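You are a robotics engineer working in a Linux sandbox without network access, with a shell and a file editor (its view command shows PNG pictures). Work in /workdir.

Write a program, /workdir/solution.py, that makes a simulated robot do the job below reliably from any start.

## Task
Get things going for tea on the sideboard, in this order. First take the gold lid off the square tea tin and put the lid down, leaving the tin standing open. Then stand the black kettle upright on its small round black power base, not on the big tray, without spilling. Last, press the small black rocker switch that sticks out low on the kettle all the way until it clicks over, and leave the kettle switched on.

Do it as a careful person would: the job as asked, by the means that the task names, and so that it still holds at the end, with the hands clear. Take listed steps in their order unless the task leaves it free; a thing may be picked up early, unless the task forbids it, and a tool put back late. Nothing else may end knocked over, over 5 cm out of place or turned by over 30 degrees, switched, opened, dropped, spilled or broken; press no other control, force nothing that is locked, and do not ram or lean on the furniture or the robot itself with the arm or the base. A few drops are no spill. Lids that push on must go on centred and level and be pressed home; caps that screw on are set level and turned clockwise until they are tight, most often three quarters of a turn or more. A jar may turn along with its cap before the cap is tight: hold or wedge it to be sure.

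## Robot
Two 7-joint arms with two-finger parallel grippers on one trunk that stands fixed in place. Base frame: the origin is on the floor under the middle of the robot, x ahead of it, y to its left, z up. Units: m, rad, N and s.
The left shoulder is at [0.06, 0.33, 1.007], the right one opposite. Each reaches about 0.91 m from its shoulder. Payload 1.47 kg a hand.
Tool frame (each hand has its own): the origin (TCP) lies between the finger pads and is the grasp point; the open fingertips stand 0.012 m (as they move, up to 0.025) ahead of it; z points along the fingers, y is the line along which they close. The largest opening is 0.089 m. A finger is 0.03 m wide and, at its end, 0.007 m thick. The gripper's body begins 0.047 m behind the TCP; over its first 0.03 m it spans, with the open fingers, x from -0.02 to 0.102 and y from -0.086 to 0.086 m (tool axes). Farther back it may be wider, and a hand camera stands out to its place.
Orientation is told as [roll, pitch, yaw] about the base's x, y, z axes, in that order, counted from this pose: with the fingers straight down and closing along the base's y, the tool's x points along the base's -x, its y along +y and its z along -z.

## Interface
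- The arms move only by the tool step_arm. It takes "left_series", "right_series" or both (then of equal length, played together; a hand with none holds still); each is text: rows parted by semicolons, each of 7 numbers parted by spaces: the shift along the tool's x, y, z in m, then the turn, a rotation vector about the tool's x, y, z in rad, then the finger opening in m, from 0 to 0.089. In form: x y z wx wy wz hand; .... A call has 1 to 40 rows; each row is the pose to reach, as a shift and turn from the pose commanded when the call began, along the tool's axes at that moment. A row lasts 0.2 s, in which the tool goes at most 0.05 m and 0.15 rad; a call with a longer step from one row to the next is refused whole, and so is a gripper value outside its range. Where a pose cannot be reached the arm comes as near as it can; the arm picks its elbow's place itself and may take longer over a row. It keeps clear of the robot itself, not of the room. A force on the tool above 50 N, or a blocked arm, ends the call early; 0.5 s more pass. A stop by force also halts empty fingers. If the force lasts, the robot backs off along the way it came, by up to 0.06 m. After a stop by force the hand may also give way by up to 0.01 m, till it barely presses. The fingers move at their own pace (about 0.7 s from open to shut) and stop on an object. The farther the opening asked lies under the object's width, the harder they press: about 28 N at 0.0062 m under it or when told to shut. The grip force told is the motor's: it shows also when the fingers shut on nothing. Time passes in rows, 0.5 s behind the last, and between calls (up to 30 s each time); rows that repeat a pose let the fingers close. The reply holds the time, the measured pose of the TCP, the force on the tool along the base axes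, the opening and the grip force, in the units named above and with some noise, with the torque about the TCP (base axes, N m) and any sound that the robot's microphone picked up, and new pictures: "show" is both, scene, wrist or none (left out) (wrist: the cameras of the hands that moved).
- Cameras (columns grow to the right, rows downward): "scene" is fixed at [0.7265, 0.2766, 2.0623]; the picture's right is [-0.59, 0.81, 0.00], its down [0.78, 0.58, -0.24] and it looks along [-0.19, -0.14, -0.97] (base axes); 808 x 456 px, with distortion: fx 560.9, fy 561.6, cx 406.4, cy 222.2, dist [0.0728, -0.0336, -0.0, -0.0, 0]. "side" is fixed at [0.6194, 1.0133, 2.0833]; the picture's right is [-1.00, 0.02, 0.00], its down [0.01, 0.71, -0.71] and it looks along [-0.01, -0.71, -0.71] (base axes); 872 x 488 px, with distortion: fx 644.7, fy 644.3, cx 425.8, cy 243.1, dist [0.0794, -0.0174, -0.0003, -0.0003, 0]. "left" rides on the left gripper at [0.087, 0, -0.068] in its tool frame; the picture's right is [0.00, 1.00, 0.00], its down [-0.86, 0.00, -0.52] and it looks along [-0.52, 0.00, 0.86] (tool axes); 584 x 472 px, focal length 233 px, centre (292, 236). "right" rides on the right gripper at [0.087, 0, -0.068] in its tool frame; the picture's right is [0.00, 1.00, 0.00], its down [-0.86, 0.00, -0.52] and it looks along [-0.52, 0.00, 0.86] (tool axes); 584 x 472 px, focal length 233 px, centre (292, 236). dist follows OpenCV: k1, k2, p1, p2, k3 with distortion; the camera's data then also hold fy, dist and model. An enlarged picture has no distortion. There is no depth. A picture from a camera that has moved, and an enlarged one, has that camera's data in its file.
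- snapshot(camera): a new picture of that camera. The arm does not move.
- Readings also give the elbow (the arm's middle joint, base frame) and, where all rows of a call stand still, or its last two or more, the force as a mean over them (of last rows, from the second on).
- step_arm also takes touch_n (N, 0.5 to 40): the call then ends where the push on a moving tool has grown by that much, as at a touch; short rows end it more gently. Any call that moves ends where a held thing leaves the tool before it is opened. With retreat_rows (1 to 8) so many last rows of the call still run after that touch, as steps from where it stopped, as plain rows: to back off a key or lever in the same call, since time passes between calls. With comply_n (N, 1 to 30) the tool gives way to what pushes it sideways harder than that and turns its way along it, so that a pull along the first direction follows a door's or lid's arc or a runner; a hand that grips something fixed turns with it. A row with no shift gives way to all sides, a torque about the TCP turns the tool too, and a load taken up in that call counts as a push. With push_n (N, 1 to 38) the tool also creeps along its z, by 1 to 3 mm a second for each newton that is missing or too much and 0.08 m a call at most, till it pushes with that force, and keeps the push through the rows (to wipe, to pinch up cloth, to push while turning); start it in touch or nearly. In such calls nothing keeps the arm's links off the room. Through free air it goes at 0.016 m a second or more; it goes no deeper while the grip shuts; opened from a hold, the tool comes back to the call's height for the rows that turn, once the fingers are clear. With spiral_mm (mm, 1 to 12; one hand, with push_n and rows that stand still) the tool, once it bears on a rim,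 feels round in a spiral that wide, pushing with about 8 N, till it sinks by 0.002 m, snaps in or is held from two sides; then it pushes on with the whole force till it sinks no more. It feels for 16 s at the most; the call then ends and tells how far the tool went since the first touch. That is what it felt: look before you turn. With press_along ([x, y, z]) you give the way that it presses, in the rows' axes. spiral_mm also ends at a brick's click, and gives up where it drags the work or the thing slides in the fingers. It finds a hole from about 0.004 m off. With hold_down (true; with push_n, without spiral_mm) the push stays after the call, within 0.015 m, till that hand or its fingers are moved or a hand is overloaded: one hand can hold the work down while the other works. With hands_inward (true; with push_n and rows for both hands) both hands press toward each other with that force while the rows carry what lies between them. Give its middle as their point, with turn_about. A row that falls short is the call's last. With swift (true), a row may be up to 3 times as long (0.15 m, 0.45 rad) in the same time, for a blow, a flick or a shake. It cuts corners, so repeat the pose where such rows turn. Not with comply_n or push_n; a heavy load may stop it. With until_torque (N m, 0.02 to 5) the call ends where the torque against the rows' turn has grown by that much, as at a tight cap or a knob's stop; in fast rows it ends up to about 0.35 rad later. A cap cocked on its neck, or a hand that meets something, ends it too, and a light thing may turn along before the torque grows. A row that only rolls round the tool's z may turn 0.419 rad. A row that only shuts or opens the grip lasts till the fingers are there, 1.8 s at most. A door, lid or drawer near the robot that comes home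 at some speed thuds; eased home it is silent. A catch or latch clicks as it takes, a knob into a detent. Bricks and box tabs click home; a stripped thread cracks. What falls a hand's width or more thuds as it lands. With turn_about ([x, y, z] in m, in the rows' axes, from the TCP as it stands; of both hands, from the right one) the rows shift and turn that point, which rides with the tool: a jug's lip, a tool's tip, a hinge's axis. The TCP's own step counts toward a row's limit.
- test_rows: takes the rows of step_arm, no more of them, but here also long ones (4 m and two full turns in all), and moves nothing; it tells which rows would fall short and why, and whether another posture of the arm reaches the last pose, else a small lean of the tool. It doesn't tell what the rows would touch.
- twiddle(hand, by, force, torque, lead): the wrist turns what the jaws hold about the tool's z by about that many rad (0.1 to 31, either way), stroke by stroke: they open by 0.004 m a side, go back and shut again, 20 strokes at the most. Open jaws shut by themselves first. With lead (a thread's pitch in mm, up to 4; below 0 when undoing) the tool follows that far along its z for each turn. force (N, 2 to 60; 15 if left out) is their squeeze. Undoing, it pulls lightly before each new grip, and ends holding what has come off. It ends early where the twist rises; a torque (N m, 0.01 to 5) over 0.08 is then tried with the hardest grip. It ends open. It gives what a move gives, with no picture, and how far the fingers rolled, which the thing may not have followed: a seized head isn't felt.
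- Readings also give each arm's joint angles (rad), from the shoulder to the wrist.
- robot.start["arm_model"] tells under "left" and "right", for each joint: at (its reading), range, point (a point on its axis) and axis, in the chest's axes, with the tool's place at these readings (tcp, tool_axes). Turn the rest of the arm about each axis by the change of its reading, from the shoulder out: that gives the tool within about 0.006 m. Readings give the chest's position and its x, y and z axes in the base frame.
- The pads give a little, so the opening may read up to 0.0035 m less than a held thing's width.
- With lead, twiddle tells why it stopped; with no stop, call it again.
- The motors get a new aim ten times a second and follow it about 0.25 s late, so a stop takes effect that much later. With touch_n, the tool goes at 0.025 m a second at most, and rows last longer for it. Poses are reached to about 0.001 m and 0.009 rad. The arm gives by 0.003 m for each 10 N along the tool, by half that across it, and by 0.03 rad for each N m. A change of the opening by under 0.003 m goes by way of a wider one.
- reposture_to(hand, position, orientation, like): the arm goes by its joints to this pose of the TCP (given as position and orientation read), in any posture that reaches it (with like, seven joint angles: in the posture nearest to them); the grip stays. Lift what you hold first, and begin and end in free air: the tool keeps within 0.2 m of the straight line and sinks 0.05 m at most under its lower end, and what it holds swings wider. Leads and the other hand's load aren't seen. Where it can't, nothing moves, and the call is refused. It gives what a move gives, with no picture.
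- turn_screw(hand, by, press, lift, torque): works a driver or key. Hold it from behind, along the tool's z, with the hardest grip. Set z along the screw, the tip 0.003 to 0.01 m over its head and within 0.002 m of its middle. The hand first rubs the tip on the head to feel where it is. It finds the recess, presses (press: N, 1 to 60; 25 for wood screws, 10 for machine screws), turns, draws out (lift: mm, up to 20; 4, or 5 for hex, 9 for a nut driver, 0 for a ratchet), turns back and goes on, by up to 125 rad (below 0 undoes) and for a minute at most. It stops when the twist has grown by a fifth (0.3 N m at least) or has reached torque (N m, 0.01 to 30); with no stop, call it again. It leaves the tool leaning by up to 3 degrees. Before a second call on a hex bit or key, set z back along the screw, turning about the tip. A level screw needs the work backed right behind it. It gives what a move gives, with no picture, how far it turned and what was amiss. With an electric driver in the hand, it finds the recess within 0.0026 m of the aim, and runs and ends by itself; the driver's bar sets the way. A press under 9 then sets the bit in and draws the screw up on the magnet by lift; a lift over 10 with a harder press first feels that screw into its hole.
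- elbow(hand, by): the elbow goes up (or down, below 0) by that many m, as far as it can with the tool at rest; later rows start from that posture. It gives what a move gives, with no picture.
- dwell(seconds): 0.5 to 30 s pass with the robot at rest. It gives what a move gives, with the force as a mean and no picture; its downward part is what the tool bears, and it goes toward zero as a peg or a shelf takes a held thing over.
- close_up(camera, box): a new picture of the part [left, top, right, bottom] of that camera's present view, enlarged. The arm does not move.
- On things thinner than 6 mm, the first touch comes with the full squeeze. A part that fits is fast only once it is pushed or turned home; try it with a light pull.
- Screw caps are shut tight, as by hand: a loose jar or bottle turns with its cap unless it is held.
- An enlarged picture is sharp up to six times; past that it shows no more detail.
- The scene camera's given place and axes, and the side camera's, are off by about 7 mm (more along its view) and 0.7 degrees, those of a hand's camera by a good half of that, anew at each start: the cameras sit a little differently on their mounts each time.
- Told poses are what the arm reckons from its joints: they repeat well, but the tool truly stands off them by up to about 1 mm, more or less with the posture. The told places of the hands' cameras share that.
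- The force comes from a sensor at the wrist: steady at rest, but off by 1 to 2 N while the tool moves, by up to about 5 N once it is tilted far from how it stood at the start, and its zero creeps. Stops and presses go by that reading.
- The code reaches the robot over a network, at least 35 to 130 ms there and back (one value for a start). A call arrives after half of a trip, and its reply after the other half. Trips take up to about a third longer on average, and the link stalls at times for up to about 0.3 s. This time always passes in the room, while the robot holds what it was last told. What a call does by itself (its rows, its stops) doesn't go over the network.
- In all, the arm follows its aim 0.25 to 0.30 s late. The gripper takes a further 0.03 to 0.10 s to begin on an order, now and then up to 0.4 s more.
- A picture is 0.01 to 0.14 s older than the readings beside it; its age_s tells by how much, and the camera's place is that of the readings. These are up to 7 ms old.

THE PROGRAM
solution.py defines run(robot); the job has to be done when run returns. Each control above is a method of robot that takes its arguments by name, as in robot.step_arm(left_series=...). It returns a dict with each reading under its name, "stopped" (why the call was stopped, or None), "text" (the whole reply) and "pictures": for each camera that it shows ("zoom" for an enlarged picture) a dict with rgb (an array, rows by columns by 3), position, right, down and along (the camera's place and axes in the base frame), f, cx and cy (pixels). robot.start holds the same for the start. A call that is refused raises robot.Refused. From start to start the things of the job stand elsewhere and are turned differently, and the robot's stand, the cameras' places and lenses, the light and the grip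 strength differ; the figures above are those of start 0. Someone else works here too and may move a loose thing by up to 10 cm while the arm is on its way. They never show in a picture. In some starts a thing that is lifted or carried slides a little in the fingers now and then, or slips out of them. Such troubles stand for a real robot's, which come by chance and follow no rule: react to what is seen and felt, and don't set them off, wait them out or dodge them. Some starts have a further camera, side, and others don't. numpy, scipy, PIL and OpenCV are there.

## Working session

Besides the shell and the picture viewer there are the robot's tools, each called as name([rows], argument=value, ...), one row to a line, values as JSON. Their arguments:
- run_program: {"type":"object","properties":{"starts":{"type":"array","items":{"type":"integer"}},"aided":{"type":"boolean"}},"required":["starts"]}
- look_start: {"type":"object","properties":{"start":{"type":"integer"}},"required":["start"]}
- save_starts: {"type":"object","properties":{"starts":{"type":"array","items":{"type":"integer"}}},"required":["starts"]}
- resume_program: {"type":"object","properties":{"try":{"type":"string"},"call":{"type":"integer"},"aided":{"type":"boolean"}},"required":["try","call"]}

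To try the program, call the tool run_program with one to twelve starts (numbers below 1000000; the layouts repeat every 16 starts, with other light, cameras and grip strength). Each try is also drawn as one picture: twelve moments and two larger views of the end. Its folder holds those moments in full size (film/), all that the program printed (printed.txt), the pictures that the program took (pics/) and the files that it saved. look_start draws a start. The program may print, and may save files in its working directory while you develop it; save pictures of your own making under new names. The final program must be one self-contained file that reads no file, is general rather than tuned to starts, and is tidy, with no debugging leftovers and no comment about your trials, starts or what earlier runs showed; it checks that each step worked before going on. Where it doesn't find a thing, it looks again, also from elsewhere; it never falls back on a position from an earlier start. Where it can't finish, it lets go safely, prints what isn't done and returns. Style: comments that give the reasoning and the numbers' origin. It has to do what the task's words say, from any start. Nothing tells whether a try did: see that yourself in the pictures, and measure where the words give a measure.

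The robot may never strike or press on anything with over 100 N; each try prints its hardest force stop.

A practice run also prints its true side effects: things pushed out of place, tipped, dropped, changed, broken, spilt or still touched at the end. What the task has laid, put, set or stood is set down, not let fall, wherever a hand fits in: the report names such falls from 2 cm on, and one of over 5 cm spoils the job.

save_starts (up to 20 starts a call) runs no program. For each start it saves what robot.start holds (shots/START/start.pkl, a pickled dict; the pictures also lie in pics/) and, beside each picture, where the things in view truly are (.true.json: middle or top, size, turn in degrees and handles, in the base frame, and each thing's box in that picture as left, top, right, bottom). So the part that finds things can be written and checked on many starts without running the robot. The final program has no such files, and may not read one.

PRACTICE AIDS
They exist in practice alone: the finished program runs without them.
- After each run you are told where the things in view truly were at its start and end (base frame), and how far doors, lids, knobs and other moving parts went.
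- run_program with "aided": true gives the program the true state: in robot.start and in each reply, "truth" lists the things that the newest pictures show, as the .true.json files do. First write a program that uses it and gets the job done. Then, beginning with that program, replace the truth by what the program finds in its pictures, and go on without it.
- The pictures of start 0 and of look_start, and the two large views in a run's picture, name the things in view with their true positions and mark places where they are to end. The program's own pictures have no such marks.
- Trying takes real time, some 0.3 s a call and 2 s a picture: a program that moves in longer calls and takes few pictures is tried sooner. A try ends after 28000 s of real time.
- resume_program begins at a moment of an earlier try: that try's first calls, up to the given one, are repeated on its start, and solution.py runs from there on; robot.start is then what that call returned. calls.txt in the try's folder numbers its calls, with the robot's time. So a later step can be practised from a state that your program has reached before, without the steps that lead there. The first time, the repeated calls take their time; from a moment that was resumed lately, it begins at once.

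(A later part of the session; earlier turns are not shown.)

```bash
cd /workdir/dev; cat p2b.py p3.py
```

```text
# How far a fit may stray from its first guess: along x, y, z, then about them.
ON_THE_LEVEL = np.array([0.02, 0.02, 1e-6, 1e-6, 1e-6, 0.3])
FREELY = np.array([0.02, 0.02, 0.02, 0.1, 0.1, 0.3])
UNTURNED = np.array([0.005, 0.005, 0.005, 1e-6, 1e-6, 1e-6])


def fit(views, shape, pose, freedom=ON_THE_LEVEL, reaches=(10, 6, 4, 3, 2, 2)):
    """Moves the shape until its outline lies on the pictures' edges (robust Gauss-Newton)."""
    tiny = 1e-5
    nudges = [shift(*way[:3]) @ turn(*way[3:]) for way in tiny * np.eye(6)]
    strayed = np.zeros(6)
    for reach in reaches:
        matrix, pull = np.diag(freedom ** -2), -strayed / freedom ** 2
        for view in views:
            points, normals = view.outline(shape, pose)
            pixels = view.project(apply(pose, points))
            offset, strength = view.edges(pixels, normals, reach)
            slope = np.array([((view.project(apply(pose @ nudge, points)) - pixels)
                               * normals).sum(1) for nudge in nudges]) / tiny / (normals ** 2).sum(1)
            weight = np.minimum(strength / EDGE, 1) ** 2 / (1 + (3 * offset / reach) ** 2)
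            matrix += (slope * weight) @ slope.T
            pull += (slope * weight) @ offset
        step = np.linalg.solve(matrix, pull)
        strayed += step
        pose = pose @ shift(*step[:3]) @ turn(*step[3:])
    return pose


def hits(views, shape, pose, slack=1.5):
    """For each point of the outline, from 0 to 1, how clearly it lies on an edge."""
    found = []
    for view in views:
        points, normals = view.outline(shape, pose)
        offset, strength = view.edges(view.project(apply(pose, points)), normals, 4)
        found.append(np.minimum(strength / EDGE, 1) ** 2 * (abs(offset) < slack))
    return np.hstack(found)


def agreement(views, shape, pose):
    """The share of the outline that lies on edges; a scrap of outline counts for less."""
    found = hits(views, shape, pose)
    return found.sum() / (len(found) + 5)


def evidence(views, shape, pose, slack=1.5):
    """The hits beyond the 0.4 that chance gives: of two poses, it prefers what explains more."""
    return np.sum(hits(views, shape, pose, slack) - 0.4)


def rims(views, shape, foot, yaws, area):
    """The four likeliest poses of the top rim of the shape's first part.

    Laid on the plane at the rim's height, all pictures show it at the same place and in
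    its true size.  Edges are compared by their doubled direction, which has no sign.
    """
    rim = shape[0][-48:]
    field, looks = 0, 0.5
    for view in views:
        slope, sight = view.slope_from_above(foot + rim[0, 2], 0.5)
        doubled = (slope ** 2).sum(2)
        field, looks = field + sight * doubled / (abs(doubled) + EDGE ** 2), looks + sight
    field = field / np.sqrt(looks)
    scores = []
    for yaw in yaws:
        stencil = np.zeros((101, 101), np.float32)
        corners = apply(turn(z=yaw), rim)[:, 1::-1] / CELL + 50
        cv2.fillConvexPoly(stencil, np.int32(np.round(corners)), 1)
        down, across = np.gradient(cv2.GaussianBlur(stencil, (0, 0), 1.5))
        stencil = (down + 1j * across) ** 2
        scores.append(cv2.filter2D(field.real, -1, stencil.real)
                      + cv2.filter2D(field.imag, -1, stencil.imag))
    best = np.max(scores, axis=0) * area
    peaks = np.argwhere((best == ndimage.maximum_filter(best, 21)) & area)
    peaks = sorted(map(tuple, peaks), key=lambda cell: -best[cell])[:4]
    return [standing(*GRID[cell], foot, yaws[np.argmax([score[cell] for score in scores])])
            for cell in peaks]


def search(views, shape, foot, area):
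    """The pose, in that area of the map, in which the shape agrees best with the views."""
    square = shape is not KETTLE and shape is not BASE
    guesses = rims(views, shape, foot, np.radians(range(0, 90, 10)) if square else [0], area)
    if shape is KETTLE:
        guesses = [max((guess @ turn(z=yaw) for yaw in np.radians(range(0, 360, 8))),
                       key=lambda pose: evidence(views, shape, pose, slack=4))
                   for guess in guesses[:2]]
    return max((fit(views, shape, guess) for guess in guesses),
               key=lambda pose: evidence(views, shape, pose))


def gold(views, pose):
    """How much of a lid's top at this pose shows gold; wood has a yellowness under 0.4."""
    top = apply(pose, turned((0.008, 0.015), (0.016, 0.015), (0.024, 0.015), (0.03, 0.015)))
    tones = np.vstack([pick(view.tone, view.project(top))[pick(view.sight, view.project(top)) > 0]
                       for view in views])
    glare = tones[:, 0] > np.log(150)
    return np.sum(tones[~glare, 2] > 0.9) / (np.sum(~glare) + 1)


def streak(view, base):
    """The contrast of the clearest thin line, 0.06 m long, across the base's smooth recess."""
    strip = np.dstack([*np.mgrid[-0.03:0.03:CELL, -0.06:0.06:CELL], np.zeros((30, 60))])
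    contrasts = []
    for yaw in np.radians(range(0, 180, 5)):
        grid = apply(standing(*base[:3, 3], yaw), strip)[..., :2]
        tone, sight = view.from_above(TOP + BASE_FLOOR, grid)
        ridge = ndimage.gaussian_filter1d(tone[..., 0].mean(0), 1.3, order=2)
        contrasts.append(abs(ridge[5:-5]).max() * sight.all())
    return max(contrasts)


def wood(view, grid=GRID):
    """Where the view shows bare wood: the cells near the top's commonest tone."""
    tone, sight = view.from_above(TOP, grid)
    tone = cv2.blur(tone, (3, 3))
    middle = (sight > 0) & (abs(grid - [0.72, 0.05]) < [0.14, 0.42]).all(2)
    alike = (abs(tone - np.median(tone[middle], axis=0)) < [0.55, 0.13, 0.08]).all(2)
    return ndimage.binary_opening(alike & (sight > 0), np.ones((5, 5)))


def bare(view):
    """Where nothing stands: the wood, with the glare and shade that blend into it."""
    slope, sight = view.slope_from_above(TOP, 1.2)
    smooth = (np.linalg.norm(slope, axis=2) < EDGE / 2) & (sight > 0)
    patches, _ = ndimage.label(ndimage.binary_erosion(smooth, np.ones((3, 3))))
    wooden = np.bincount(patches.ravel(), wood(view).ravel())
    return ((wooden > 200) & (wooden > 0.4 * np.bincount(patches.ravel())))[patches] & (patches > 0)


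def measure_mount(views):
    """How one hand's camera truly sits, from its views with the fingers wide open.

    The told mount is off by more than the 3.5 mm that the fingers have beside the lid.
    The fingers' outline gives the shift.  The turn about the TCP, which leaves them where
    they are, is the one that lays the wood grain of all views on top of each other.
    """
    mean = copy.copy(views[0])
    mean.tone = np.mean([view.tone for view in views], axis=0)
    tcp = np.mean([np.linalg.inv(view.told) @ view.hand for view in views], axis=0)
    mean.hand, hand = mean.told @ tcp, gripper(mean.width)
    mean.sight = 1 - mean.cover(hand[4:], mean.hand)
    seen = fit([mean], hand[:4], mean.hand, UNTURNED, (20, 20, 12, 8, 5, 3, 2, 2))

    def mount(spin):
        return tcp @ turn(*spin) @ np.linalg.inv(seen) @ mean.told

    grid = cv2.resize(GRID, None, fx=2, fy=2)
    floor = np.dstack([grid, np.full(grid.shape[:2], TOP)])
    grain = {}
    for view in views:
        view.remount(mount(np.zeros(3)))
        light = view.from_above(TOP, grid)[0][..., 0]
        grain[view] = (cv2.GaussianBlur(light, (0, 0), 1) - cv2.GaussianBlur(light, (0, 0), 5),
                       ndimage.minimum_filter(wood(view, grid), 45, mode="constant"))
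    pairs = []
    for one, other in itertools.combinations(views, 2):
        both = grain[one][1] & grain[other][1]
        places = []
        for i, j in 16 * np.argwhere(both[32:-32:16, 32:-32:16]) + 32:
            match = cv2.matchTemplate(grain[other][0][i - 26:i + 27, j - 26:j + 27],
                                      grain[one][0][i - 18:i + 19, j - 18:j + 19],
                                      cv2.TM_CCOEFF_NORMED)
            _, peak, _, (column, row) = cv2.minMaxLoc(match)
            if peak > 0.4:
                places.append([floor[i, j], floor[i + row - 8, j + column - 8]])
        pairs.append((one, other, np.reshape(places, (-1, 2, 3))))

    def relaid(view, places, spin):
        camera = view.told @ mount(spin)
        rays = apply(view.inverse, places) @ camera[:3, :3].T
        return camera[:3, 3] + rays * (TOP - camera[2, 3]) / rays[:, 2:]

    def misfit(spin):
        gaps = [relaid(one, places[:, 0], spin) - relaid(other, places[:, 1], spin)
                for one, other, places in pairs]
        return np.r_[np.vstack(gaps).ravel() * 1000, spin / 0.005]

    return mount(least_squares(misfit, np.zeros(3), loss="cauchy", x_scale=0.001).x)


# ------------------------------------------------------------------- room for moving

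def filled(shape, spacing=0.012):
    """Points all through a shape, for telling how near two things come."""
    clouds = []
    for part in shape:
        lattice = box(*[np.linspace(low, high, int((high - low) / spacing) + 2)
                        for low, high in zip(part.min(0), part.max(0))])
        faces = ConvexHull(part).equations
        clouds += [part, lattice[(lattice @ faces[:, :3].T + faces[:, 3] < 0.001).all(1)]]
    return np.vstack(clouds)


def hand_cloud(width):
    """The gripper with its body, its camera and the wrist, in the tool frame."""
    return np.vstack([
        filled(gripper(width)),
        filled([box([-0.057, 0.038], [-0.053, 0.053], [-0.125, -0.083]),
                box([0.03, 0.11], [-0.015, 0.015], [-0.10, -0.067]),
                turned((0.045, -0.125), (0.045, -0.30))], 0.02)])


def gap(obstacles, cloud, poses):
    """The least distance, up to 0.04, from the cloud at any of these poses to the obstacles."""
    return min(0.04, *(obstacles.query(apply(pose, cloud), distance_upper_bound=0.04)[0].min()
                       for pose in poses))


class Thing:
    """A thing of the job, and where it was last seen."""

    def __init__(self, name, shape):
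        self.name, self.shape, self.cloud, self.pose = name, shape, filled(shape), None

    def points(self):
        return apply(self.pose, self.cloud)


class Sideboard:
    """The edges of the top, and the room that the things outside the job take up on it."""

    def __init__(self, views, things):
        views = [view.without(*things) for view in views]

        # The robot faces the sideboard, so its edges are the long lines along the axes.
        slope = sum(view.slope_from_above(TOP, 1.2)[0] for view in views)
        xs, ys = GRID[:, 0, 0], GRID[0, :, 1]
        along = np.linalg.norm(slope.real.mean(1), axis=1)
        across = np.linalg.norm(slope.imag.mean(0), axis=1)
        self.front, self.back = xs[np.argmax(along * (xs < 0.7))], xs[np.argmax(along * (xs > 0.8))]
        self.end = ys[np.argmax(across * (ys < -0.3))]

        bares = [np.uint8(bare(view)) for view in views]
        taken = ~np.any(bares, axis=0) & (self.margin(GRID) > 0.015)
        known = cKDTree(np.vstack([thing.points()[:, :2] for thing in things]))
        taken[taken] = known.query(GRID[taken])[0] > 0.035          # nearer, they hide the top
        patches, _ = ndimage.label(taken)
        taken &= np.bincount(patches.ravel())[patches] > 50         # under 2 cm^2 is grain
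        feet = GRID[::3, ::3][taken[::3, ::3]]

        # Whatever stands there ends below any line of sight to bare wood, and below 0.17 m,
        # the height of the coffee jar.
        clouds = [filled([box([self.back, self.back + 0.01], [-0.6, 0.7], [TOP, TOP + 0.5])])]
        for height in np.arange(0.0, 0.175, 0.01):
            for view, seen in zip(views, bares):
                eye = view.pose[:3, 3]
                beyond = eye[:2] + (feet - eye[:2]) * (eye[2] - TOP) / (eye[2] - TOP - height)
                feet = feet[pick(seen, (beyond - GRID[0, 0])[:, ::-1] / CELL) == 0]
            clouds.append(np.c_[feet, np.full(len(feet), TOP + height)])
        self.clutter = np.vstack(clouds)

    def margin(self, places):
        """How far inside the top's edges these places lie."""
        x, y = places[..., 0], places[..., 1]
        return np.min([x - self.front, self.back - x, y - self.end], axis=0)


# ------------------------------------------------------------------------------- arms

# Hands travel above the kettle's knob (0.25 m on the base), with their fingertips (0.025)
# and the 0.05 by which a change of posture may sink.
CRUISE = TOP + 0.33
BRISK, CALM, GENTLE, CREEP = 0.04, 0.012, 0.004, 0.001      # paces, in m a row of 0.2 s


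class Linkage:
    """An arm's kinematics, for choosing grips that it can reach before it moves."""

    def __init__(self, start, side):
        model, chest = start["arm_model"][side], np.array(start["chest position"])
        self.zero, self.axes = np.array(model["at"]), np.array(model["axis"])
        self.points = np.array(model["point"]) + chest
        self.tcp = shift(*np.array(model["tcp"]) + chest)
        self.tcp[:3, :3] = Rotation.from_matrix(np.array(model["tool_axes"]).T).as_matrix()
        # Plans leave some range for corrections, and keep the elbow (straight at 0.42) bent.
        self.limits = np.array(model["range"]).T + [[0.12], [-0.12]]
        self.limits[0, 3] = 0.65
        self.shoulder = self.points[0]

    def forward(self, angles):
        """The tool's pose, and each joint's place and axis."""
        pose, places, axes = np.eye(4), [], []
        for point, axis, angle in zip(self.points, self.axes, angles - self.zero):
            places.append(apply(pose, point))
            axes.append(pose[:3, :3] @ axis)
            pose = pose @ turn(*axis * angle)
            pose[:3, 3] = places[-1] - pose[:3, :3] @ point
        return pose @ self.tcp, np.array(places), np.array(axes)

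    def solve(self, goal, angles):
        """Damped least squares from these angles; the third is drawn to 0, for a high elbow."""
        # The point 0.25 behind the TCP, by the wrist, gets no farther than 0.74 from the shoulder.
        if np.linalg.norm(apply(goal, [0, 0, -0.25]) - self.shoulder) > 0.74:
            return None
        for _ in range(30):
            pose, places, axes = self.forward(angles)
            spin = cv2.Rodrigues(goal[:3, :3] @ pose[:3, :3].T)[0].ravel()
            error = np.r_[(goal - pose)[:3, 3], 0.3 * spin, -0.03 * angles[2]]
            if np.linalg.norm(error[:6]) < 0.001:
                return angles
            slope = np.c_[np.cross(axes, pose[:3, 3] - places), 0.3 * axes, 0.03 * np.eye(7)[2]]
            step = np.linalg.solve(slope @ slope.T + 1e-4 * np.eye(7), slope @ error)
            angles = np.clip(angles + step / max(1, abs(step).max() / 0.4), *self.limits)
        return None

    def postures(self, way):
        """Joint angles for as many of these poses in a row as one posture of the arm gets to."""
        x, y, _ = way[0][:3, 3] - self.shoulder
        longest = []
        for wrist in (0, 1, 0), (0, 1, 2), (0, 1, -2), (1.5, 1, -1), (-1.5, 1, 1), (0, -1, 0):
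            angles, chain = np.array([np.arctan2(y, x) * self.axes[0, 2], 0, 0, 1.5, *wrist]), []
            for pose in way:
                angles = self.solve(pose, angles)
                if angles is None:
                    break
                chain.append(angles)
            else:
                return chain
            longest = max(longest, chain, key=len)
        return longest

    def reaches(self, *way):
        """Whether the hand can come down to the first pose and go on through the others."""
        return len(self.postures([self.above(way[0]), *way])) > len(way)

    def skeleton(self, angles):
        """Points along the arm from the shoulder to the wrist."""
        places = self.forward(angles)[1][[0, 2, 3, 4]]
        return np.linspace(places[:-1], places[1:], 8).reshape(-1, 3)

    def above(self, pose):
        """The pose raised to cruising height, and drawn in since the reach is less up there."""
        rise = max(CRUISE - pose[2, 3], 0)
        inward = self.shoulder[:2] - pose[:2, 3]
        return shift(*0.9 * rise * inward, rise) @ pose


class Arm(Linkage):
    """One arm with its hand and camera, and their latest readings."""

    def __init__(self, robot, side):
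        super().__init__(robot.start, side)
        self.robot, self.side = robot, side
        self.opening, self.mount, self.heard = OPEN, None, ""
        self.read(robot.start)
        self.pose = self.measured       # as commanded, which is what rows count from

    def read(self, reply):
        self.measured = shift(*reply[f"{self.side}_position"])
        spin = Rotation.from_euler("xyz", reply[f"{self.side}_orientation"])
        self.measured[:3, :3] = spin.as_matrix() @ np.diag([-1, 1, -1])
        self.load = -reply[f"{self.side}_wrist_force"][2]
        self.width = reply[f"{self.side}_gripper_width"]
        self.heard += str(reply.get("heard") or "")
        return reply

    def follow(self, poses, **options):
        """Plays the poses as rows; returns why that was stopped, if it was."""
        for first in range(0, len(poses), 40):
            part = poses[first:first + 40]
            rows = [np.hstack([*difference(self.pose, pose), self.opening]) for pose in part]
            options[f"{self.side}_series"] = "; ".join(
                " ".join(f"{value:.5f}" for value in row) for row in rows)
            reply = self.read(self.robot.step_arm(**options))
            short = "out of reach" in reply["text"]
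            self.pose = self.measured if reply["stopped"] or short else part[-1]
            if reply["stopped"] or np.linalg.norm((self.pose - part[-1])[:3, 3]) > 0.004:
                return reply["stopped"] or f"the {self.side} hand fell short of its goal"
        return None

    def move(self, *goals, pace=BRISK, **options):
        """Goes through the goals in straight lines, expecting to meet nothing."""
        stopped = self.follow(path([self.pose, *goals], pace), **options)
        if stopped:
            raise Setback(stopped)

    def feel_down(self, depth, force, pace=CREEP):
        """Sinks by up to depth; true if it met that force on the way."""
        stopped = self.follow(path([self.pose, shift(z=-depth) @ self.pose], pace), touch_n=force)
        return "force" in (stopped or "")

    def grip(self, opening):
        """Opens or shuts the fingers; returns the width at which they stop."""
        self.opening = opening
        self.follow([self.pose] * 3)
        return self.width

    def settle(self, seconds=0.5):
        """Rests; returns the downward force at the wrist, which is steady only then."""
        self.read(self.robot.dwell(seconds=seconds))
        return self.load

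    def withdraw(self):
        """Draws the fingers out from what is between them and rises to cruising height."""
        if self.pose[2, 3] < CRUISE - 0.015:
            sideways = self.pose[2, 2] > -0.75
            clear = self.pose @ shift(z=-0.09) if sideways else shift(z=0.07) @ self.pose
            self.follow(path([self.pose, clear], CALM) + path([clear, self.above(clear)], BRISK))

    def travel(self, *way):
        """Goes over everything to the first pose, in a posture that suits the whole way."""
        self.withdraw()
        entry = self.above(way[0])
        stations = [entry] + path([entry, *way], 0.1)
        postures = self.postures(stations)
        if len(postures) < len(stations):
            raise Setback(f"the {self.side} hand cannot reach {way[-1][:3, 3].round(2)}")
        spin = Rotation.from_matrix(entry[:3, :3] @ np.diag([-1, 1, -1]))
        reply = self.read(self.robot.reposture_to(
            hand=self.side, position=entry[:3, 3].tolist(),
            orientation=spin.as_euler("xyz").tolist(), like=postures[0].tolist()))
        self.pose = self.measured if reply["stopped"] else entry
        if reply["stopped"]:
            raise Setback(reply["stopped"])
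        if way[0][2, 3] < CRUISE:
            self.move(way[0])

    def look(self):
        """A picture from the hand, once it has come to rest."""
        self.settle()
        picture = self.robot.snapshot(camera=self.side)["pictures"][self.side]
        view = View(picture, self.measured, self.width)
        if self.mount is not None:
            view.remount(self.mount)
        return view
```

```bash
cd /workdir/dev; sed -n 1,300p p4.py
```

```text
# ---------------------------------------------------------------------------- the job

FOUND = 0.56            # a thing agrees with its outline by about 0.8, anything else by under 0.5

# Lookouts (x, y, z, heading, lean) along the sideboard.  Their headings differ widely, so
# that a turned camera mount shows, and what one view hides the next one sees.
LOOKOUTS = {
    "left": [(0.50, 0.30, 1.17, 0.0, 1.1), (0.60, 0.08, 1.17, 0.7, 0.6),
             (0.66, 0.27, 1.20, 0.0, 0.45), (0.57, 0.58, 1.17, -0.9, 0.85)],
    "right": [(0.50, -0.25, 1.17, 0.0, 1.1), (0.59, -0.07, 1.17, -0.6, 0.6),
              (0.66, -0.20, 1.20, 0.0, 0.45), (0.62, -0.40, 1.17, 0.9, 0.6)]}
RESTS = {"left": tool(0.45, 0.45, 1.2, 0, 0.4), "right": tool(0.45, -0.35, 1.2, 0, 0.4)}

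# Grips, in the frame of the thing that is gripped.
TIN_TOP = 0.113         # from above, the fingertips then end at the lid's lower edge
LID_GRIP = tool(0, 0, TIN_TOP - LID_SEAT, 0, 0)
LID_LIFTED = 0.135      # height of the lid's lower edge as it passes over the tin's rim
TIN_HOLD = tool(-0.012, 0, 0.065, 0, 1.35)      # below the lid; palm and wrist stay clear
# The kettle's 1 N m is too much for a pinch.  So the fingers reach through the handle and
# shut under its top bar, while the palm bears on its bend.
WRAP = tool(0.092, 0, 0.144, np.pi, 0.5)
HANDLE_OPENING = 0.05
OVER_RIM = 0.045        # the kettle's foot then clears the base's rim even with a nod of 0.15
# A pinch on the top bar does for turning it: leaning either way along the bar and across.
PINCHES = [shift(0.098, 0, 0.181) @ turn(x=tilt) @ tool(0, 0, 0.011, heading, lean)
           for tilt in (0, 0.45, -0.45)
           for heading, lean in ((np.pi, 0.4), (np.pi, 0), (0, 0), (0, 0.45))]
FINGERTIP = shift(0.014, 0, -0.024)     # leads from the shut fingers' lower corner to the TCP
PRESS = SWITCH @ tool(0.1165, 0, 0.026, np.pi, 0.8) @ FINGERTIP     # on the paddle's outer half


def raised(pose, height):
    return shift(z=height) @ pose


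def slid(pose, x, y, spin):
    return shift(x, y) @ pose @ turn(z=spin)


def tin_grip(tin, lean=0.0, heading=0.0):
    return tin @ tool(0, 0, TIN_TOP, heading, lean)


class Job:
    """The three steps, and what is known of the sideboard."""

    def __init__(self, robot):
        self.left, self.right = Arm(robot, "left"), Arm(robot, "right")
        self.tin, self.lid = Thing("tin", SHUT_TIN), Thing("lid", LID)
        self.kettle, self.base = Thing("kettle", KETTLE), Thing("base", BASE)
        self.wide_hand, self.narrow_hand = hand_cloud(OPEN), hand_cloud(HANDLE_OPENING)
        self.board, self.lifted, self.cord_across = None, False, False
        self.displaced = np.zeros(3)    # how far the robot has moved the tin: x, y and yaw

    # -------------------------------------------------------------------- looking

    def things(self, *but):
        """The things whose places are known, but for these."""
        return [thing for thing in (self.tin, self.lid, self.kettle, self.base)
                if thing.pose is not None and thing not in but]

    def obstacles(self, *but):
        return cKDTree(np.vstack([self.board.clutter]
                                 + [thing.points() for thing in self.things(*but)]))

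    def locate(self, thing, views, within=0.13):
        """Finds a thing anew; someone may have moved it by 0.1 m since it was last seen."""
        area, poses = True, []
        if thing.pose is not None:
            area = np.linalg.norm(GRID - thing.pose[:2, 3], axis=2) < within
            poses.append(fit(views, thing.shape, thing.pose))
        self.accept(thing, views, poses + [search(views, thing.shape, TOP, area)])

    @staticmethod
    def accept(thing, views, poses):
        pose = max(poses, key=lambda pose: evidence(views, thing.shape, pose))
        if agreement(views, thing.shape, pose) < FOUND:
            raise Setback(f"the {thing.name} is not in sight")
        thing.pose = pose

    def locate_kettle(self, views, within=0.13):
        """Once it has been lifted, it may also stand on the base, or aslant on its rim."""
        if not self.lifted:
            return self.locate(self.kettle, views, within=within)
        area = np.linalg.norm(GRID - self.kettle.pose[:2, 3], axis=2) < within
        guesses = [search(views, KETTLE, foot, area) for foot in (TOP, TOP + BASE_FLOOR)]
        self.accept(self.kettle, views,
                    [fit(views, KETTLE, guess, FREELY) for guess in guesses + [self.kettle.pose]])

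    def survey(self, attempt):
        """Looks the whole sideboard over; each further attempt looks from other places."""
        aside = shift(-0.03 * (attempt % 3), 0.04 * (attempt % 2))
        views = []
        for arm in self.left, self.right:
            arm.grip(OPEN)
            own = []
            for lookout in LOOKOUTS[arm.side]:
                arm.travel(aside @ tool(*lookout))
                own.append(arm.look())
            if arm.mount is None:
                arm.mount = measure_mount(own)
                for view in own:
                    view.remount(arm.mount)
            views += own
        self.locate_kettle(views, within=np.inf)
        past_kettle = [view.without(self.kettle) for view in views]
        self.locate(self.base, past_kettle, within=np.inf)
        if self.board is None:              # the cord has a contrast of 0.09, grain up to 0.011
            self.cord_across = max(streak(view, self.base.pose) for view in past_kettle[-4:]) > 0.025
        self.locate(self.tin, past_kettle, within=np.inf)
        if gold(past_kettle, raised(self.tin.pose, LID_SEAT)) < 0.5:
            self.tin.shape = OPEN_TIN
            self.locate(self.lid, [view.without(self.tin) for view in past_kettle], within=np.inf)
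        self.board = Sideboard(views, self.things())

    def come_over(self, arm, thing, grip, height, *onward):
        """Hovers over a planned grip and looks again; returns the grip, set right."""
        before = thing.pose
        arm.travel(raised(grip, height), grip, *onward)
        self.locate(thing, [arm.look()])
        if thing is not self.kettle:
            spin = yaw_of(thing.pose) - yaw_of(before)
            thing.pose = thing.pose @ turn(z=wrapped(spin, np.pi / 2) - spin)
        if apart(thing.pose, before) > 0.01 or abs(difference(before, thing.pose)[1][2]) > 0.15:
            raise Setback(f"the {thing.name} has been moved")
        return thing.pose @ np.linalg.inv(before) @ grip

    # -------------------------------------------------------------------- the tin

    def plan_opening(self):
        """Where both hands get at the tin, the grips for taking it there, and the lid's way.

        The lid holds with twice the tin's weight, so the right hand has to hold the tin,
        square to a side of it.  The tin is shifted and turned as little as allows that.
        """
        tin, obstacles, places = self.tin.pose, self.obstacles(self.tin), self.lid_places()
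        steps = np.arange(-0.2, 0.201, 0.02)
        headings = np.r_[yaw_of(tin) % (np.pi / 2), np.radians(range(0, 70, 8))]
        options = sorted(itertools.product(steps, steps, headings), key=lambda option: np.hypot(
            np.hypot(*option[:2]), 0.1 * wrapped(option[2] - yaw_of(tin), np.pi / 2)))
        for x, y, heading in options:
            work = standing(tin[0, 3] + x, tin[1, 3] + y, TOP, heading)
            home = standing(*tin[:3, 3], heading - wrapped(heading - yaw_of(tin), np.pi / 2))
            if self.board.margin(work[:3, 3]) > 0.055 and self.fits_both_hands(work, obstacles):
                grips = self.plan_shift(home, work, obstacles)
                lid_way = grips and self.plan_lid_way(home, work, places)
                if lid_way:
                    return work, grips, lid_way
        raise Setback("there is no room for both hands at the tin")

    def plan_shift(self, start, goal, obstacles):
        """The left hand's grips on the tin at both poses, if it can be taken straight there."""
        room = min(0.015, gap(obstacles, self.tin.cloud, [start, goal]) - 0.002)
        if gap(obstacles, self.tin.cloud, path([start, goal], 0.015)) >= room:
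            ahead = wrapped(yaw_of(goal), np.pi / 2) - yaw_of(goal)
            for lean, quarter in itertools.product((0, 0.45, 0.7, 0.9), (0, -np.pi / 2, np.pi / 2)):
                way = [tin_grip(pose, lean, ahead + quarter)
                       for pose in (raised(start, 0.06), start, goal, raised(goal, 0.07))]
                if gap(obstacles, self.wide_hand, way) > 0.008 and self.left.reaches(*way):
                    return way[1:3]
        return None

    def fits_both_hands(self, tin, obstacles):
        hold = tin @ TIN_HOLD
        before = hold @ shift(z=-0.09)
        upper = self.left.postures([raised(tin_grip(tin), 0.07), tin_grip(tin)])
        way = path([self.right.above(before), before, hold], 0.07)
        if len(upper) < 2 or gap(obstacles, self.wide_hand, [tin_grip(tin)] + way) < 0.015:
            return False
        lower = self.right.postures(way)
        # The robot keeps its arms' middle lines 0.2 m apart.
        other = cKDTree(self.left.skeleton(upper[1]))
        return len(lower) == len(way) and all(
            other.query(self.right.skeleton(angles))[0].min() > 0.23 for angles in lower)

    def grip_tin(self, grip, *onward):
        """Takes the tin by its top, which is 0.082 m wide with the lid and 0.074 without."""
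        grip = self.come_over(self.left, self.tin, grip, 0.06, *onward)
        self.left.move(raised(grip, 0.025), pace=CALM)
        self.left.move(grip, pace=GENTLE, touch_n=5)
        if abs(self.left.grip(0) - (0.082 if self.tin.shape is SHUT_TIN else 0.074)) > 0.005:
            raise Setback(f"the fingers shut to {self.left.width:.3f} m, not on the tin's top")

    def shift_tin(self, grip):
        """Carries the tin just 4 mm up, in case it drops, and notes by how much it is moved."""
        left, before = self.left, self.left.pose
        try:
            if apart(before, grip) > 0.005 or abs(difference(before, grip)[1]).max() > 0.05:
                left.move(raised(before, 0.004), pace=GENTLE)
                left.move(raised(grip, 0.004), pace=CALM)
                left.move(grip, pace=CREEP)
        finally:
            moved = np.r_[(left.pose - before)[:2, 3], wrapped(yaw_of(left.pose) - yaw_of(before))]
            self.tin.pose = slid(self.tin.pose, *moved)
            self.displaced += moved

    def put_tin_back(self):
        """Returns the tin to where it was found, unless it is within 0.02 m and 0.2 rad of it."""
        if np.hypot(*self.displaced[:2]) > 0.025 or abs(self.displaced[2]) > 0.2:
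            home = slid(self.tin.pose, *-self.displaced)
            grips = self.plan_shift(self.tin.pose, home, self.obstacles(self.tin))
            if not grips:
                raise Setback("the tin's way back is not free")
            self.grip_tin(*grips)
            self.shift_tin(grips[1])
            self.left.grip(OPEN)

    def lid_places(self):
        """Bare places where the left hand could put the lid, were it not for the tin, with costs."""
        obstacles, found = self.obstacles(self.tin, self.lid), []
        places = GRID[::8, ::8].reshape(-1, 2)
        within = np.linalg.norm(places - self.left.shoulder[:2], axis=1) < 0.68     # upright reach
        for x, y in places[within & (self.board.margin(places) > 0.06)]:
            # The lid's corners are 0.047 m out, and a turning kettle sweeps 0.14 m round.
            room = obstacles.query([x, y, TOP])[0]
            cost = (3 * max(0.085 - room, 0) + 5 * max(0.22 - apart(shift(x, y), self.kettle.pose), 0)
                    + (y < self.kettle.pose[1, 3]))
            lids = [standing(x, y, TOP, yaw) for yaw in np.arange(-2.5, 2.6, 0.5) if room > 0.062]
            found += [(cost + 0.01 * abs(yaw_of(lid)), lid) for lid in lids
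                      if gap(obstacles, self.wide_hand, [lid @ LID_GRIP]) > 0.012]
        return found

    def plan_lid_way(self, home, tin, places):
        """The left hand's way from over the tin to the best of these places, if there is one."""
        obstacles = cKDTree(np.vstack([self.obstacles(self.tin, self.lid).data,
                                       apply(tin, self.tin.cloud)]))
        tries = 0
        for _, lid in sorted(places, key=lambda place: place[0] + apart(place[1], tin)):
            way = [raised(pose, height) @ LID_GRIP
                   for pose, height in ((tin, LID_LIFTED), (lid, LID_LIFTED), (lid, 0))]
            aside = min(apart(lid, pose) for pose in (home, (home + tin) / 2, tin)) > 0.105
            if aside and all(gap(obstacles, self.wide_hand, [pose]) > 0.012
                             for pose in path(way, 0.04)[::-1]):
                if self.left.reaches(way[0], *path(way, 0.2)):
                    return way
                tries += 1
            if tries > 20:
                break
        return None

    def take_lid_off(self):
        left, right = self.left, self.right
        work, (grip, grip_at_work), (_, over, down) = self.plan_opening()
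        upright = np.allclose(grip_at_work, tin_grip(work))
        self.grip_tin(grip, grip_at_work, *[over, down] * upright)
        self.shift_tin(grip_at_work)
        if not upright:
            # Only an upright hand leaves room for the other one's camera.
            left.grip(OPEN)
            self.grip_tin(tin_grip(work), over, down)

        hold = standing(*left.pose[:2, 3], TOP, yaw_of(left.pose)) @ TIN_HOLD
        right.travel(hold @ shift(z=-0.09), hold)
        right.move(hold, pace=GENTLE, touch_n=6)
        if not 0.068 < right.grip(0) < 0.078:
            raise Setback(f"the fingers shut to {right.width:.3f} m, not on the tin")
        left.move(raised(left.pose, LID_LIFTED - LID_SEAT), pace=GENTLE)
        if left.width < 0.07:
            raise Setback("the lid slid out of the fingers")
        self.tin.shape = OPEN_TIN
        right.grip(OPEN)
        right.withdraw()
        right.move(shift(y=-0.15) @ right.pose)

        left.move(over, raised(down, 0.035), pace=2 * CALM)
        if left.width < 0.07:
            raise Setback("the lid has slipped out of the fingers")
        if not left.feel_down(0.045, 3, 2 * CREEP) or abs(left.pose[2, 3] - down[2, 3]) > 0.008:
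            raise Setback("the lid did not come down on the sideboard")
        left.grip(OPEN)
        self.lid.pose = down @ np.linalg.inv(LID_GRIP)

    def open_tin(self):
        if self.tin.shape is SHUT_TIN:
            self.take_lid_off()
        self.put_tin_back()
        self.check_tin()

    def check_tin(self):
        """Looks down on tin and lid: the one stands without gold on top, the other lies flat."""
        x, y = (self.tin.pose + self.lid.pose)[:2, 3] / 2
        self.left.travel(tool(x - 0.06, y, CRUISE, 0, 0.55))
        view = self.left.look()
        self.locate(self.tin, [view.without(self.kettle)])
        if gold([view], raised(self.tin.pose, LID_SEAT)) > 0.5:
            raise Setback("the lid is still on the tin")
        self.locate(self.lid, [view.without(self.kettle, self.tin)])
        if gold([view], self.lid.pose) < 0.5:
            raise Setback("the lid is not where it was put")

    # ----------------------------------------------------------------- the kettle

    def plan_carry(self):
        """The kettle's poses on the roomiest way to over its base; none if it is out of reach."""
        start, base = self.kettle.pose, self.base.pose
        if not self.right.reaches(raised(start @ WRAP, 0.13), start @ WRAP):
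            return None
        obstacles, plans = self.obstacles(self.kettle, self.base), []
```

```bash
cd /workdir/dev; sed -n 301,600p p4.py; cat dbg.py; cat lg.sh mk.sh ed.py
```

```text
        # With the handle at about 210 degrees, both it and the switch face the robot.
        for rank, (yaw, bulge) in enumerate(itertools.product((210, 195, 180, 225), (0, 0.05))):
            way = []
            spin = wrapped(np.radians(yaw) - yaw_of(start))
            for part in np.linspace(0, 1, 12):
                x, y = start[:2, 3] + part * (base - start)[:2, 3]
                pose = standing(x - bulge * np.sin(part * np.pi), y, TOP, yaw_of(start) + part * spin)
                # Low, so that nothing is spilt should it slip, and higher only over the rim.
                way.append(raised(pose, np.interp(apart(pose, base), [0.19, 0.22], [OVER_RIM, 0.028])))
            grips = [pose @ WRAP for pose in way]
            if self.right.reaches(*grips[::2], grips[-1], raised(grips[-1], 0.06)):
                room = min(gap(obstacles, self.kettle.cloud, way[1:]),
                           gap(obstacles, self.narrow_hand, grips))
                plans.append((min(room, 0.03) - 0.0005 * rank, way))
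        return max(plans, key=lambda plan: plan[0])[1] if plans else None

    def plan_turn(self):
        """The hand, pinch and angle that bring the handle nearest to facing the right shoulder."""
        start, obstacles = self.kettle.pose, self.obstacles(self.kettle)
        x, y, _ = self.right.shoulder - start[:3, 3]
        room = min(0.008, gap(obstacles, self.kettle.cloud, [start]) - 0.002)
        plans = []
        for sense in 1, -1:
            needed = sense * (np.arctan2(y, x) - yaw_of(start)) % (2 * np.pi) - 0.3
            angles = list(itertools.takewhile(
                lambda angle: gap(obstacles, self.kettle.cloud, [start @ turn(z=angle)]) > room,
                sense * np.arange(0, needed, 0.15)))
            for arm, (rank, pinch) in itertools.product((self.right, self.left), enumerate(PINCHES)):
                hover = raised(start @ pinch, 0.08)
                grips = [start @ turn(z=angle) @ pinch for angle in angles]
                count = min(len(arm.postures([arm.above(hover), hover] + way)) - 2
                            for way in (grips, [raised(grip, 0.08) for grip in grips]))
                if count > 1 and gap(obstacles, self.narrow_hand, grips[:count]) > 0.012:
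                    angle = angles[count - 1]
                    plans.append((needed - 0.7 * abs(angle) + 0.003 * rank, arm, pinch, angle))
        if not plans:
            raise Setback("neither hand gets at the kettle's handle")
        return min(plans, key=lambda plan: plan[0])[1:]

    def turn_kettle(self):
        """Turns the kettle on the spot by its handle."""
        arm, pinch, angle = self.plan_turn()
        for hand in self.left, self.right:
            hand.travel(RESTS[hand.side])
        arm.grip(HANDLE_OPENING)
        grip = self.kettle.pose @ pinch
        last = self.kettle.pose @ turn(z=angle) @ pinch
        grip = self.come_over(arm, self.kettle, grip, 0.08, last)
        arm.move(grip @ shift(z=-0.045), pace=CALM)
        arm.move(grip, pace=GENTLE, touch_n=6)
        if not 0.016 < arm.grip(0) < 0.028:
            raise Setback(f"the fingers shut to {arm.width:.3f} m, not on the handle")
        arc = path([self.kettle.pose, self.kettle.pose @ turn(z=angle)], CALM)
        arm.move(*[pose @ pinch for pose in arc])
        arm.grip(HANDLE_OPENING)
        self.kettle.pose = arc[-1]
        arm.move(arm.pose @ shift(z=-0.045), raised(arm.pose, 0.08), pace=CALM)
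        view = arm.look()
        arm.travel(RESTS[arm.side])
        self.locate(self.kettle, [view])

    def look_at(self, pose):
        """A slanting view from the right hand, which comes from its shoulder's side."""
        x, y, _ = pose[:3, 3] - self.right.shoulder
        spot = standing(*pose[:2, 3], CRUISE, np.arctan2(y, x))
        self.right.travel(spot @ tool(-0.22, 0, 0, 0, 1.0))
        return self.right.look()

    def watch(self, pose):
        """Has the left hand look at a place from the side, clear of the right hand."""
        x, y = pose[:2, 3]
        spot = np.array([min(x, 0.62), y + 0.3])
        heading = np.arctan2(y - spot[1], x - spot[0])
        self.left.travel(tool(*spot, CRUISE, heading, 1.15))

    def clear_cord(self):
        """Takes the cord off the base's recess, where the kettle would stand aslant on it.

        It runs back to the socket, and is swept to the right, away from the kettle.  That
        drags the light base along, so the base is then slid out from under it, to 0.035 m
        left of where it stood: neither ends as much as 0.05 m out of place.
        """
        right = self.right

        def tip(x, y, z):
            return shift(*self.base.pose[:3, 3]) @ tool(x, y, z, 0, 0.7) @ FINGERTIP

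        right.withdraw()
        right.grip(0)
        right.travel(tip(-0.03, 0, 0.13), tip(0.045, 0.02, BASE_FLOOR))
        self.locate(self.base, [right.look()])
        goal = shift(y=0.035) @ self.base.pose
        right.move(tip(0.02, 0.04, 0.027), pace=CALM)           # 4 mm over the rim
        self.cord_across = False
        right.move(tip(0.02, -0.085, 0.027), pace=GENTLE, touch_n=8)
        right.move(tip(0.02, -0.02, 0.027), tip(-0.03, -0.02, 0.13), pace=CALM)
        self.locate(self.base, [right.look()])
        right.move(tip(0.045, 0.03, 0.028), pace=CALM)
        if not right.feel_down(0.02, 4):
            raise Setback("the fingers did not meet the base")
        pressed = raised(right.pose, -0.002)
        right.move(pressed, shift(*(goal - self.base.pose)[:2, 3]) @ pressed, pace=GENTLE)
        right.move(raised(right.pose, 0.12), pace=CALM)
        self.locate(self.base, [right.look()])

    def kettle_in_hand(self, held):
        """Measures from both hands how the kettle hangs; returns its pose in the tool frame."""
        views, poses = [self.right.look(), self.left.look()], []
        # Where it gives in the grip, it nods about the line between the fingertips.
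        for nod in sorted(np.arange(-0.45, 0.12, 0.05), key=abs):
            guess = self.right.measured @ turn(y=nod) @ held
            poses.append(fit(views, KETTLE, guess, FREELY, (12, 8, 6, 4, 3, 2, 2)))
            if agreement(views, KETTLE, poses[-1]) > 0.72:
                break
        self.accept(self.kettle, views, poses)
        return np.linalg.inv(self.right.measured) @ self.kettle.pose, views

    def lift_kettle(self, way):
        """Takes the kettle up by its handle; returns its pose in the tool frame."""
        right = self.right
        self.watch(self.kettle.pose)
        right.grip(HANDLE_OPENING)
        grip = self.come_over(right, self.kettle, self.kettle.pose @ WRAP, 0.13, way[-1] @ WRAP)
        right.move(raised(grip, 0.075), pace=CALM)
        right.move(raised(grip, 0.012), pace=GENTLE, touch_n=6)
        empty = right.load
        if not right.feel_down(0.02, 3):
            raise Setback("the palm did not meet the handle")
        right.move(raised(right.pose, 0.001))
        if not 0.008 < right.grip(0) < 0.019:
            raise Setback(f"the fingers shut to {right.width:.3f} m, not round the handle")
        held = np.linalg.inv(right.pose) @ self.kettle.pose
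        # The grip gives by about 0.09 rad under the load; the wrist turns up by as much.
        self.lifted = True
        right.move(raised(right.pose, 0.025) @ turn(y=0.09), pace=GENTLE)
        held, _ = self.kettle_in_hand(turn(y=-0.09) @ held)
        if right.load - empty < 8:
            raise Setback("the kettle's weight is not on the hand")
        return held

    def carry_kettle(self, way, held):
        """Brings the kettle level over the middle of the base, as both hands see it.

        It is measured and set right again and again, most often on passing over the rim,
        where a nod would make it shove the base.
        """
        right, passed, leg = self.right, [], []
        try:
            for pose in way:
                leg.append(pose)
                if len(leg) == 4 or apart(pose, self.base.pose) < 0.2:
                    right.move(*[pose @ np.linalg.inv(held) for pose in leg], pace=2 * GENTLE)
                    passed, leg = passed + leg, []
                    held, _ = self.kettle_in_hand(held)
            self.watch(self.base.pose)
            for _ in range(8):
                held, views = self.kettle_in_hand(held)
                self.locate(self.base, [view.without(self.kettle) for view in views])
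                off = apart(self.kettle.pose, self.base.pose)
                over = standing(*self.base.pose[:2, 3], TOP + (0.034 if off < 0.03 else OVER_RIM),
                                yaw_of(way[-1]))
                right.move(over @ np.linalg.inv(held), pace=GENTLE)
                if off < 0.006 and tilt_of(self.kettle.pose) < 0.03:
                    self.kettle.pose = over
                    return
            raise Setback("the kettle does not stay over its base")
        except Setback:
            if right.width > 0.008:         # still held: back to where it can be stood flat
                right.move(*[pose @ np.linalg.inv(held) for pose in passed[::-1]
                             if apart(pose, way[-1]) < 0.22], pace=2 * GENTLE)
            raise

    def seated(self):
        """With its edge on the base's rim the kettle would lean by 0.045 rad or more."""
        return tilt_of(self.kettle.pose) < 0.03 and apart(self.kettle.pose, self.base.pose) < 0.015

    def seat_kettle(self):
        if self.seated():
            return
        right = self.right
        if self.cord_across:
            self.clear_cord()
        for _ in range(4):
            way = self.plan_carry()
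            if way:
                break
            self.turn_kettle()
        else:
            raise Setback("the handle does not come within reach")
        self.carry_kettle(way, self.lift_kettle(way))
        if not right.feel_down(0.03, 9):
            raise Setback("the kettle did not meet its base")
        self.kettle.pose[2, 3] = TOP + BASE_FLOOR
        right.grip(HANDLE_OPENING)
        right.move(raised(right.pose, 0.09), pace=CALM)
        self.locate_kettle([self.look_at(self.base.pose), self.left.look()])
        if not self.seated():
            raise Setback(f"the kettle leans by {tilt_of(self.kettle.pose):.2f} rad, "
                          f"{apart(self.kettle.pose, self.base.pose):.3f} m off the base's middle")

    # ----------------------------------------------------------------- the switch

    def switch_on(self):
        right = self.right
        self.left.travel(RESTS["left"])
        press = self.kettle.pose @ PRESS
        before = raised(press, 0.03) @ shift(z=-0.08)
        right.withdraw()
        right.grip(0)
        right.travel(before, press)
        right.move(raised(press, 0.03), pace=CALM)
        right.move(raised(press, 0.008), pace=GENTLE, touch_n=5)
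        right.heard = ""
        right.feel_down(0.028, 6)
        right.move(raised(press, 0.03), before, pace=CALM)
        right.look()
        # It clicks once as it goes over, and again if it springs back.
        if right.heard.count("click") != 1:
            raise Setback(f"the switch clicked {right.heard.count('click')} times")
        right.travel(RESTS["right"])

    def let_go(self):
        """Sets down what is held, and takes both hands out of the way."""
        for arm in self.right, self.left:
            if arm.opening == 0 and arm.width > 0.005:
                arm.feel_down(0.15, 4, 2 * CREEP)
            arm.grip(OPEN if arm.width > 0.055 else HANDLE_OPENING)
            arm.travel(RESTS[arm.side])


def run(robot):
    job = Job(robot)
    steps = [("open the tea tin", job.open_tin),
             ("stand the kettle on its base", job.seat_kettle),
             ("switch the kettle on", job.switch_on)]
    for attempt in range(4):
        try:
            job.survey(attempt)
            while steps:
                steps[0][1]()
                print("Done:", steps.pop(0)[0])
            return
        except (Setback, robot.Refused) as trouble:
            print(f"Trying to {steps[0][0]}: {trouble}")
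            job.let_go()
    print("Not done:", "; ".join(name for name, _ in steps))


# ---- development log
import pickle, time
np.set_printoptions(precision=1, suppress=True, linewidth=200)
import builtins
_lf=open('log.txt','w')
def print(*a):
    builtins.print(*a,file=_lf,flush=True)
    if str(a[0])[0] not in ' >=':builtins.print(*a)
LOG = dict(views=[], truth={}, t=0, n=0)
def _kt(T):
    M=[];W=[];c,s=np.cos(-np.pi/3),np.sin(-np.pi/3)
    for n,k,m in[('kettle','centre',[0.0313,0,0.098]),('kettle','handles',[0.125,0,0.113]),('kettle switch','pivot',[0.072*c,0.072*s,0.022]),('kettle lid','pivot',[0.0615,0,0.199]),('kettle lid','handles',[-0.013,0,0.222])]:
        if n in T:M.append(m);W.append(np.ravel(T[n][k]))
    if len(M)<4:return None
    M=np.array(M);W=np.array(W);P=np.eye(4);P[:3,:3]=Rotation.align_vectors(W-W.mean(0),M-M.mean(0))[0].as_matrix();P[:3,3]=W.mean(0)-P[:3,:3]@M.mean(0);return P
def _ps(p):return 'None' if p is None else '%s %s'%(p[:3,3]*1000,Rotation.from_matrix(p[:3,:3]).as_euler('xyz',degrees=True))
_read=Arm.read
def read(s,r):
    _read(s,r);LOG['t']=r['clock'];LOG['n']+=r is not s.robot.start
    if 'truth' in r and r.get('pictures'):LOG['truth']={t['name']:t for t in r['truth'] if not(t['name']=='lid' and t['size'][2]>0.022)}
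    x={k:v for k,v in r.items() if k not in s.robot.start and k!='truth' and 'allow' not in k and 'mean' not in k and 'stopped' not in k and 'so far' not in k}
    print('  #%d %s %.1f %s F%s M%s w%.4f %s %s'%(LOG['n'],s.side[0],r['clock'],s.measured[:3,3]*1000,np.array(r[s.side+'_wrist_force']),r[s.side+'_moment'],s.width,(r.get('stopped') or '')[:110],x or ''))
    return r
Arm.read=read
_look=Arm.look
def look(s):
    v=_look(s);LOG['n']+=1;LOG['views'].append(dict(side=s.side,n=LOG['n'],hand=v.hand,width=v.width,truth=LOG['truth']));return v
Arm.look=look
def _wrap(name):
    f=getattr(Job,name)
    def g(s,*a,**k):
        LOG['job']=s;t0=time.process_time()
        if name not in('locate','locate_kettle','kettle_in_hand'):print('>',name,LOG['t'])
        try:r=f(s,*a,**k)
        finally:
            if name=='locate' and a[0].pose is not None:print('= locate',a[0].name,_ps(a[0].pose),'%.2f'%agreement(a[1],a[0].shape,a[0].pose))
        if name in('kettle_in_hand','locate_kettle'):print('= kettle',_ps(s.kettle.pose),'true',_ps(_kt(LOG['truth'])),['%.2f'%agreement([v],KETTLE,s.kettle.pose) for v in (r[1] if name=='kettle_in_hand' else a[0])])
        return r
    setattr(Job,name,g)
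for _n in 'locate survey open_tin grip_tin take_lid_off shift_tin check_tin turn_kettle kettle_in_hand seat_kettle check_seat switch_on let_go clear_cord put_lid_down put_tin_back lift_kettle carry_kettle locate_kettle'.split():
    if hasattr(Job,_n):_wrap(_n)
_run=run
def run(robot):
    snap=robot.snapshot
    def snapshot(**k):
        r=snap(**k)
        if 'truth' in r:LOG['truth']={t['name']:t for t in r['truth'] if not(t['name']=='lid' and t['size'][2]>0.022)}
        return r
    robot.snapshot=snapshot
    try:_run(robot)
    finally:
        J=LOG['job'];pickle.dump(dict(views=LOG['views'],mount={a.side:a.mount for a in(J.left,J.right)}),open('log.pkl','wb'));print('END',LOG['t'],LOG['n'],'cpu',time.process_time())
#!/bin/bash
# short log: steps, locates, and only the readings with something special
for d in "$@"; do echo "--- $d"; awk '!/^  #/ || /\{|stopped/' /workdir/runs/$d/log.txt | grep -v 'changed by as much' | sed 's/  */ /g' | cut -c1-${W:-150}; done
#!/bin/bash
cd /workdir/dev; cat p1.py p2.py p2b.py p3.py p4.py $@ > ../solution.py; python3 -m py_compile ../solution.py; wc -l ../solution.py
def sub(f,*pairs):
    f='/workdir/dev/'+f;s=open(f).read()
    for a,b in pairs:
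        assert s.count(a)==1,(f,a,s.count(a));s=s.replace(a,b)
    open(f,'w').write(s)
def between(f,a,b,new):
    f='/workdir/dev/'+f;s=open(f).read();i=s.index(a);j=s.index(b,i) if b else len(s)
    open(f,'w').write(s[:i]+new+s[j:])
```

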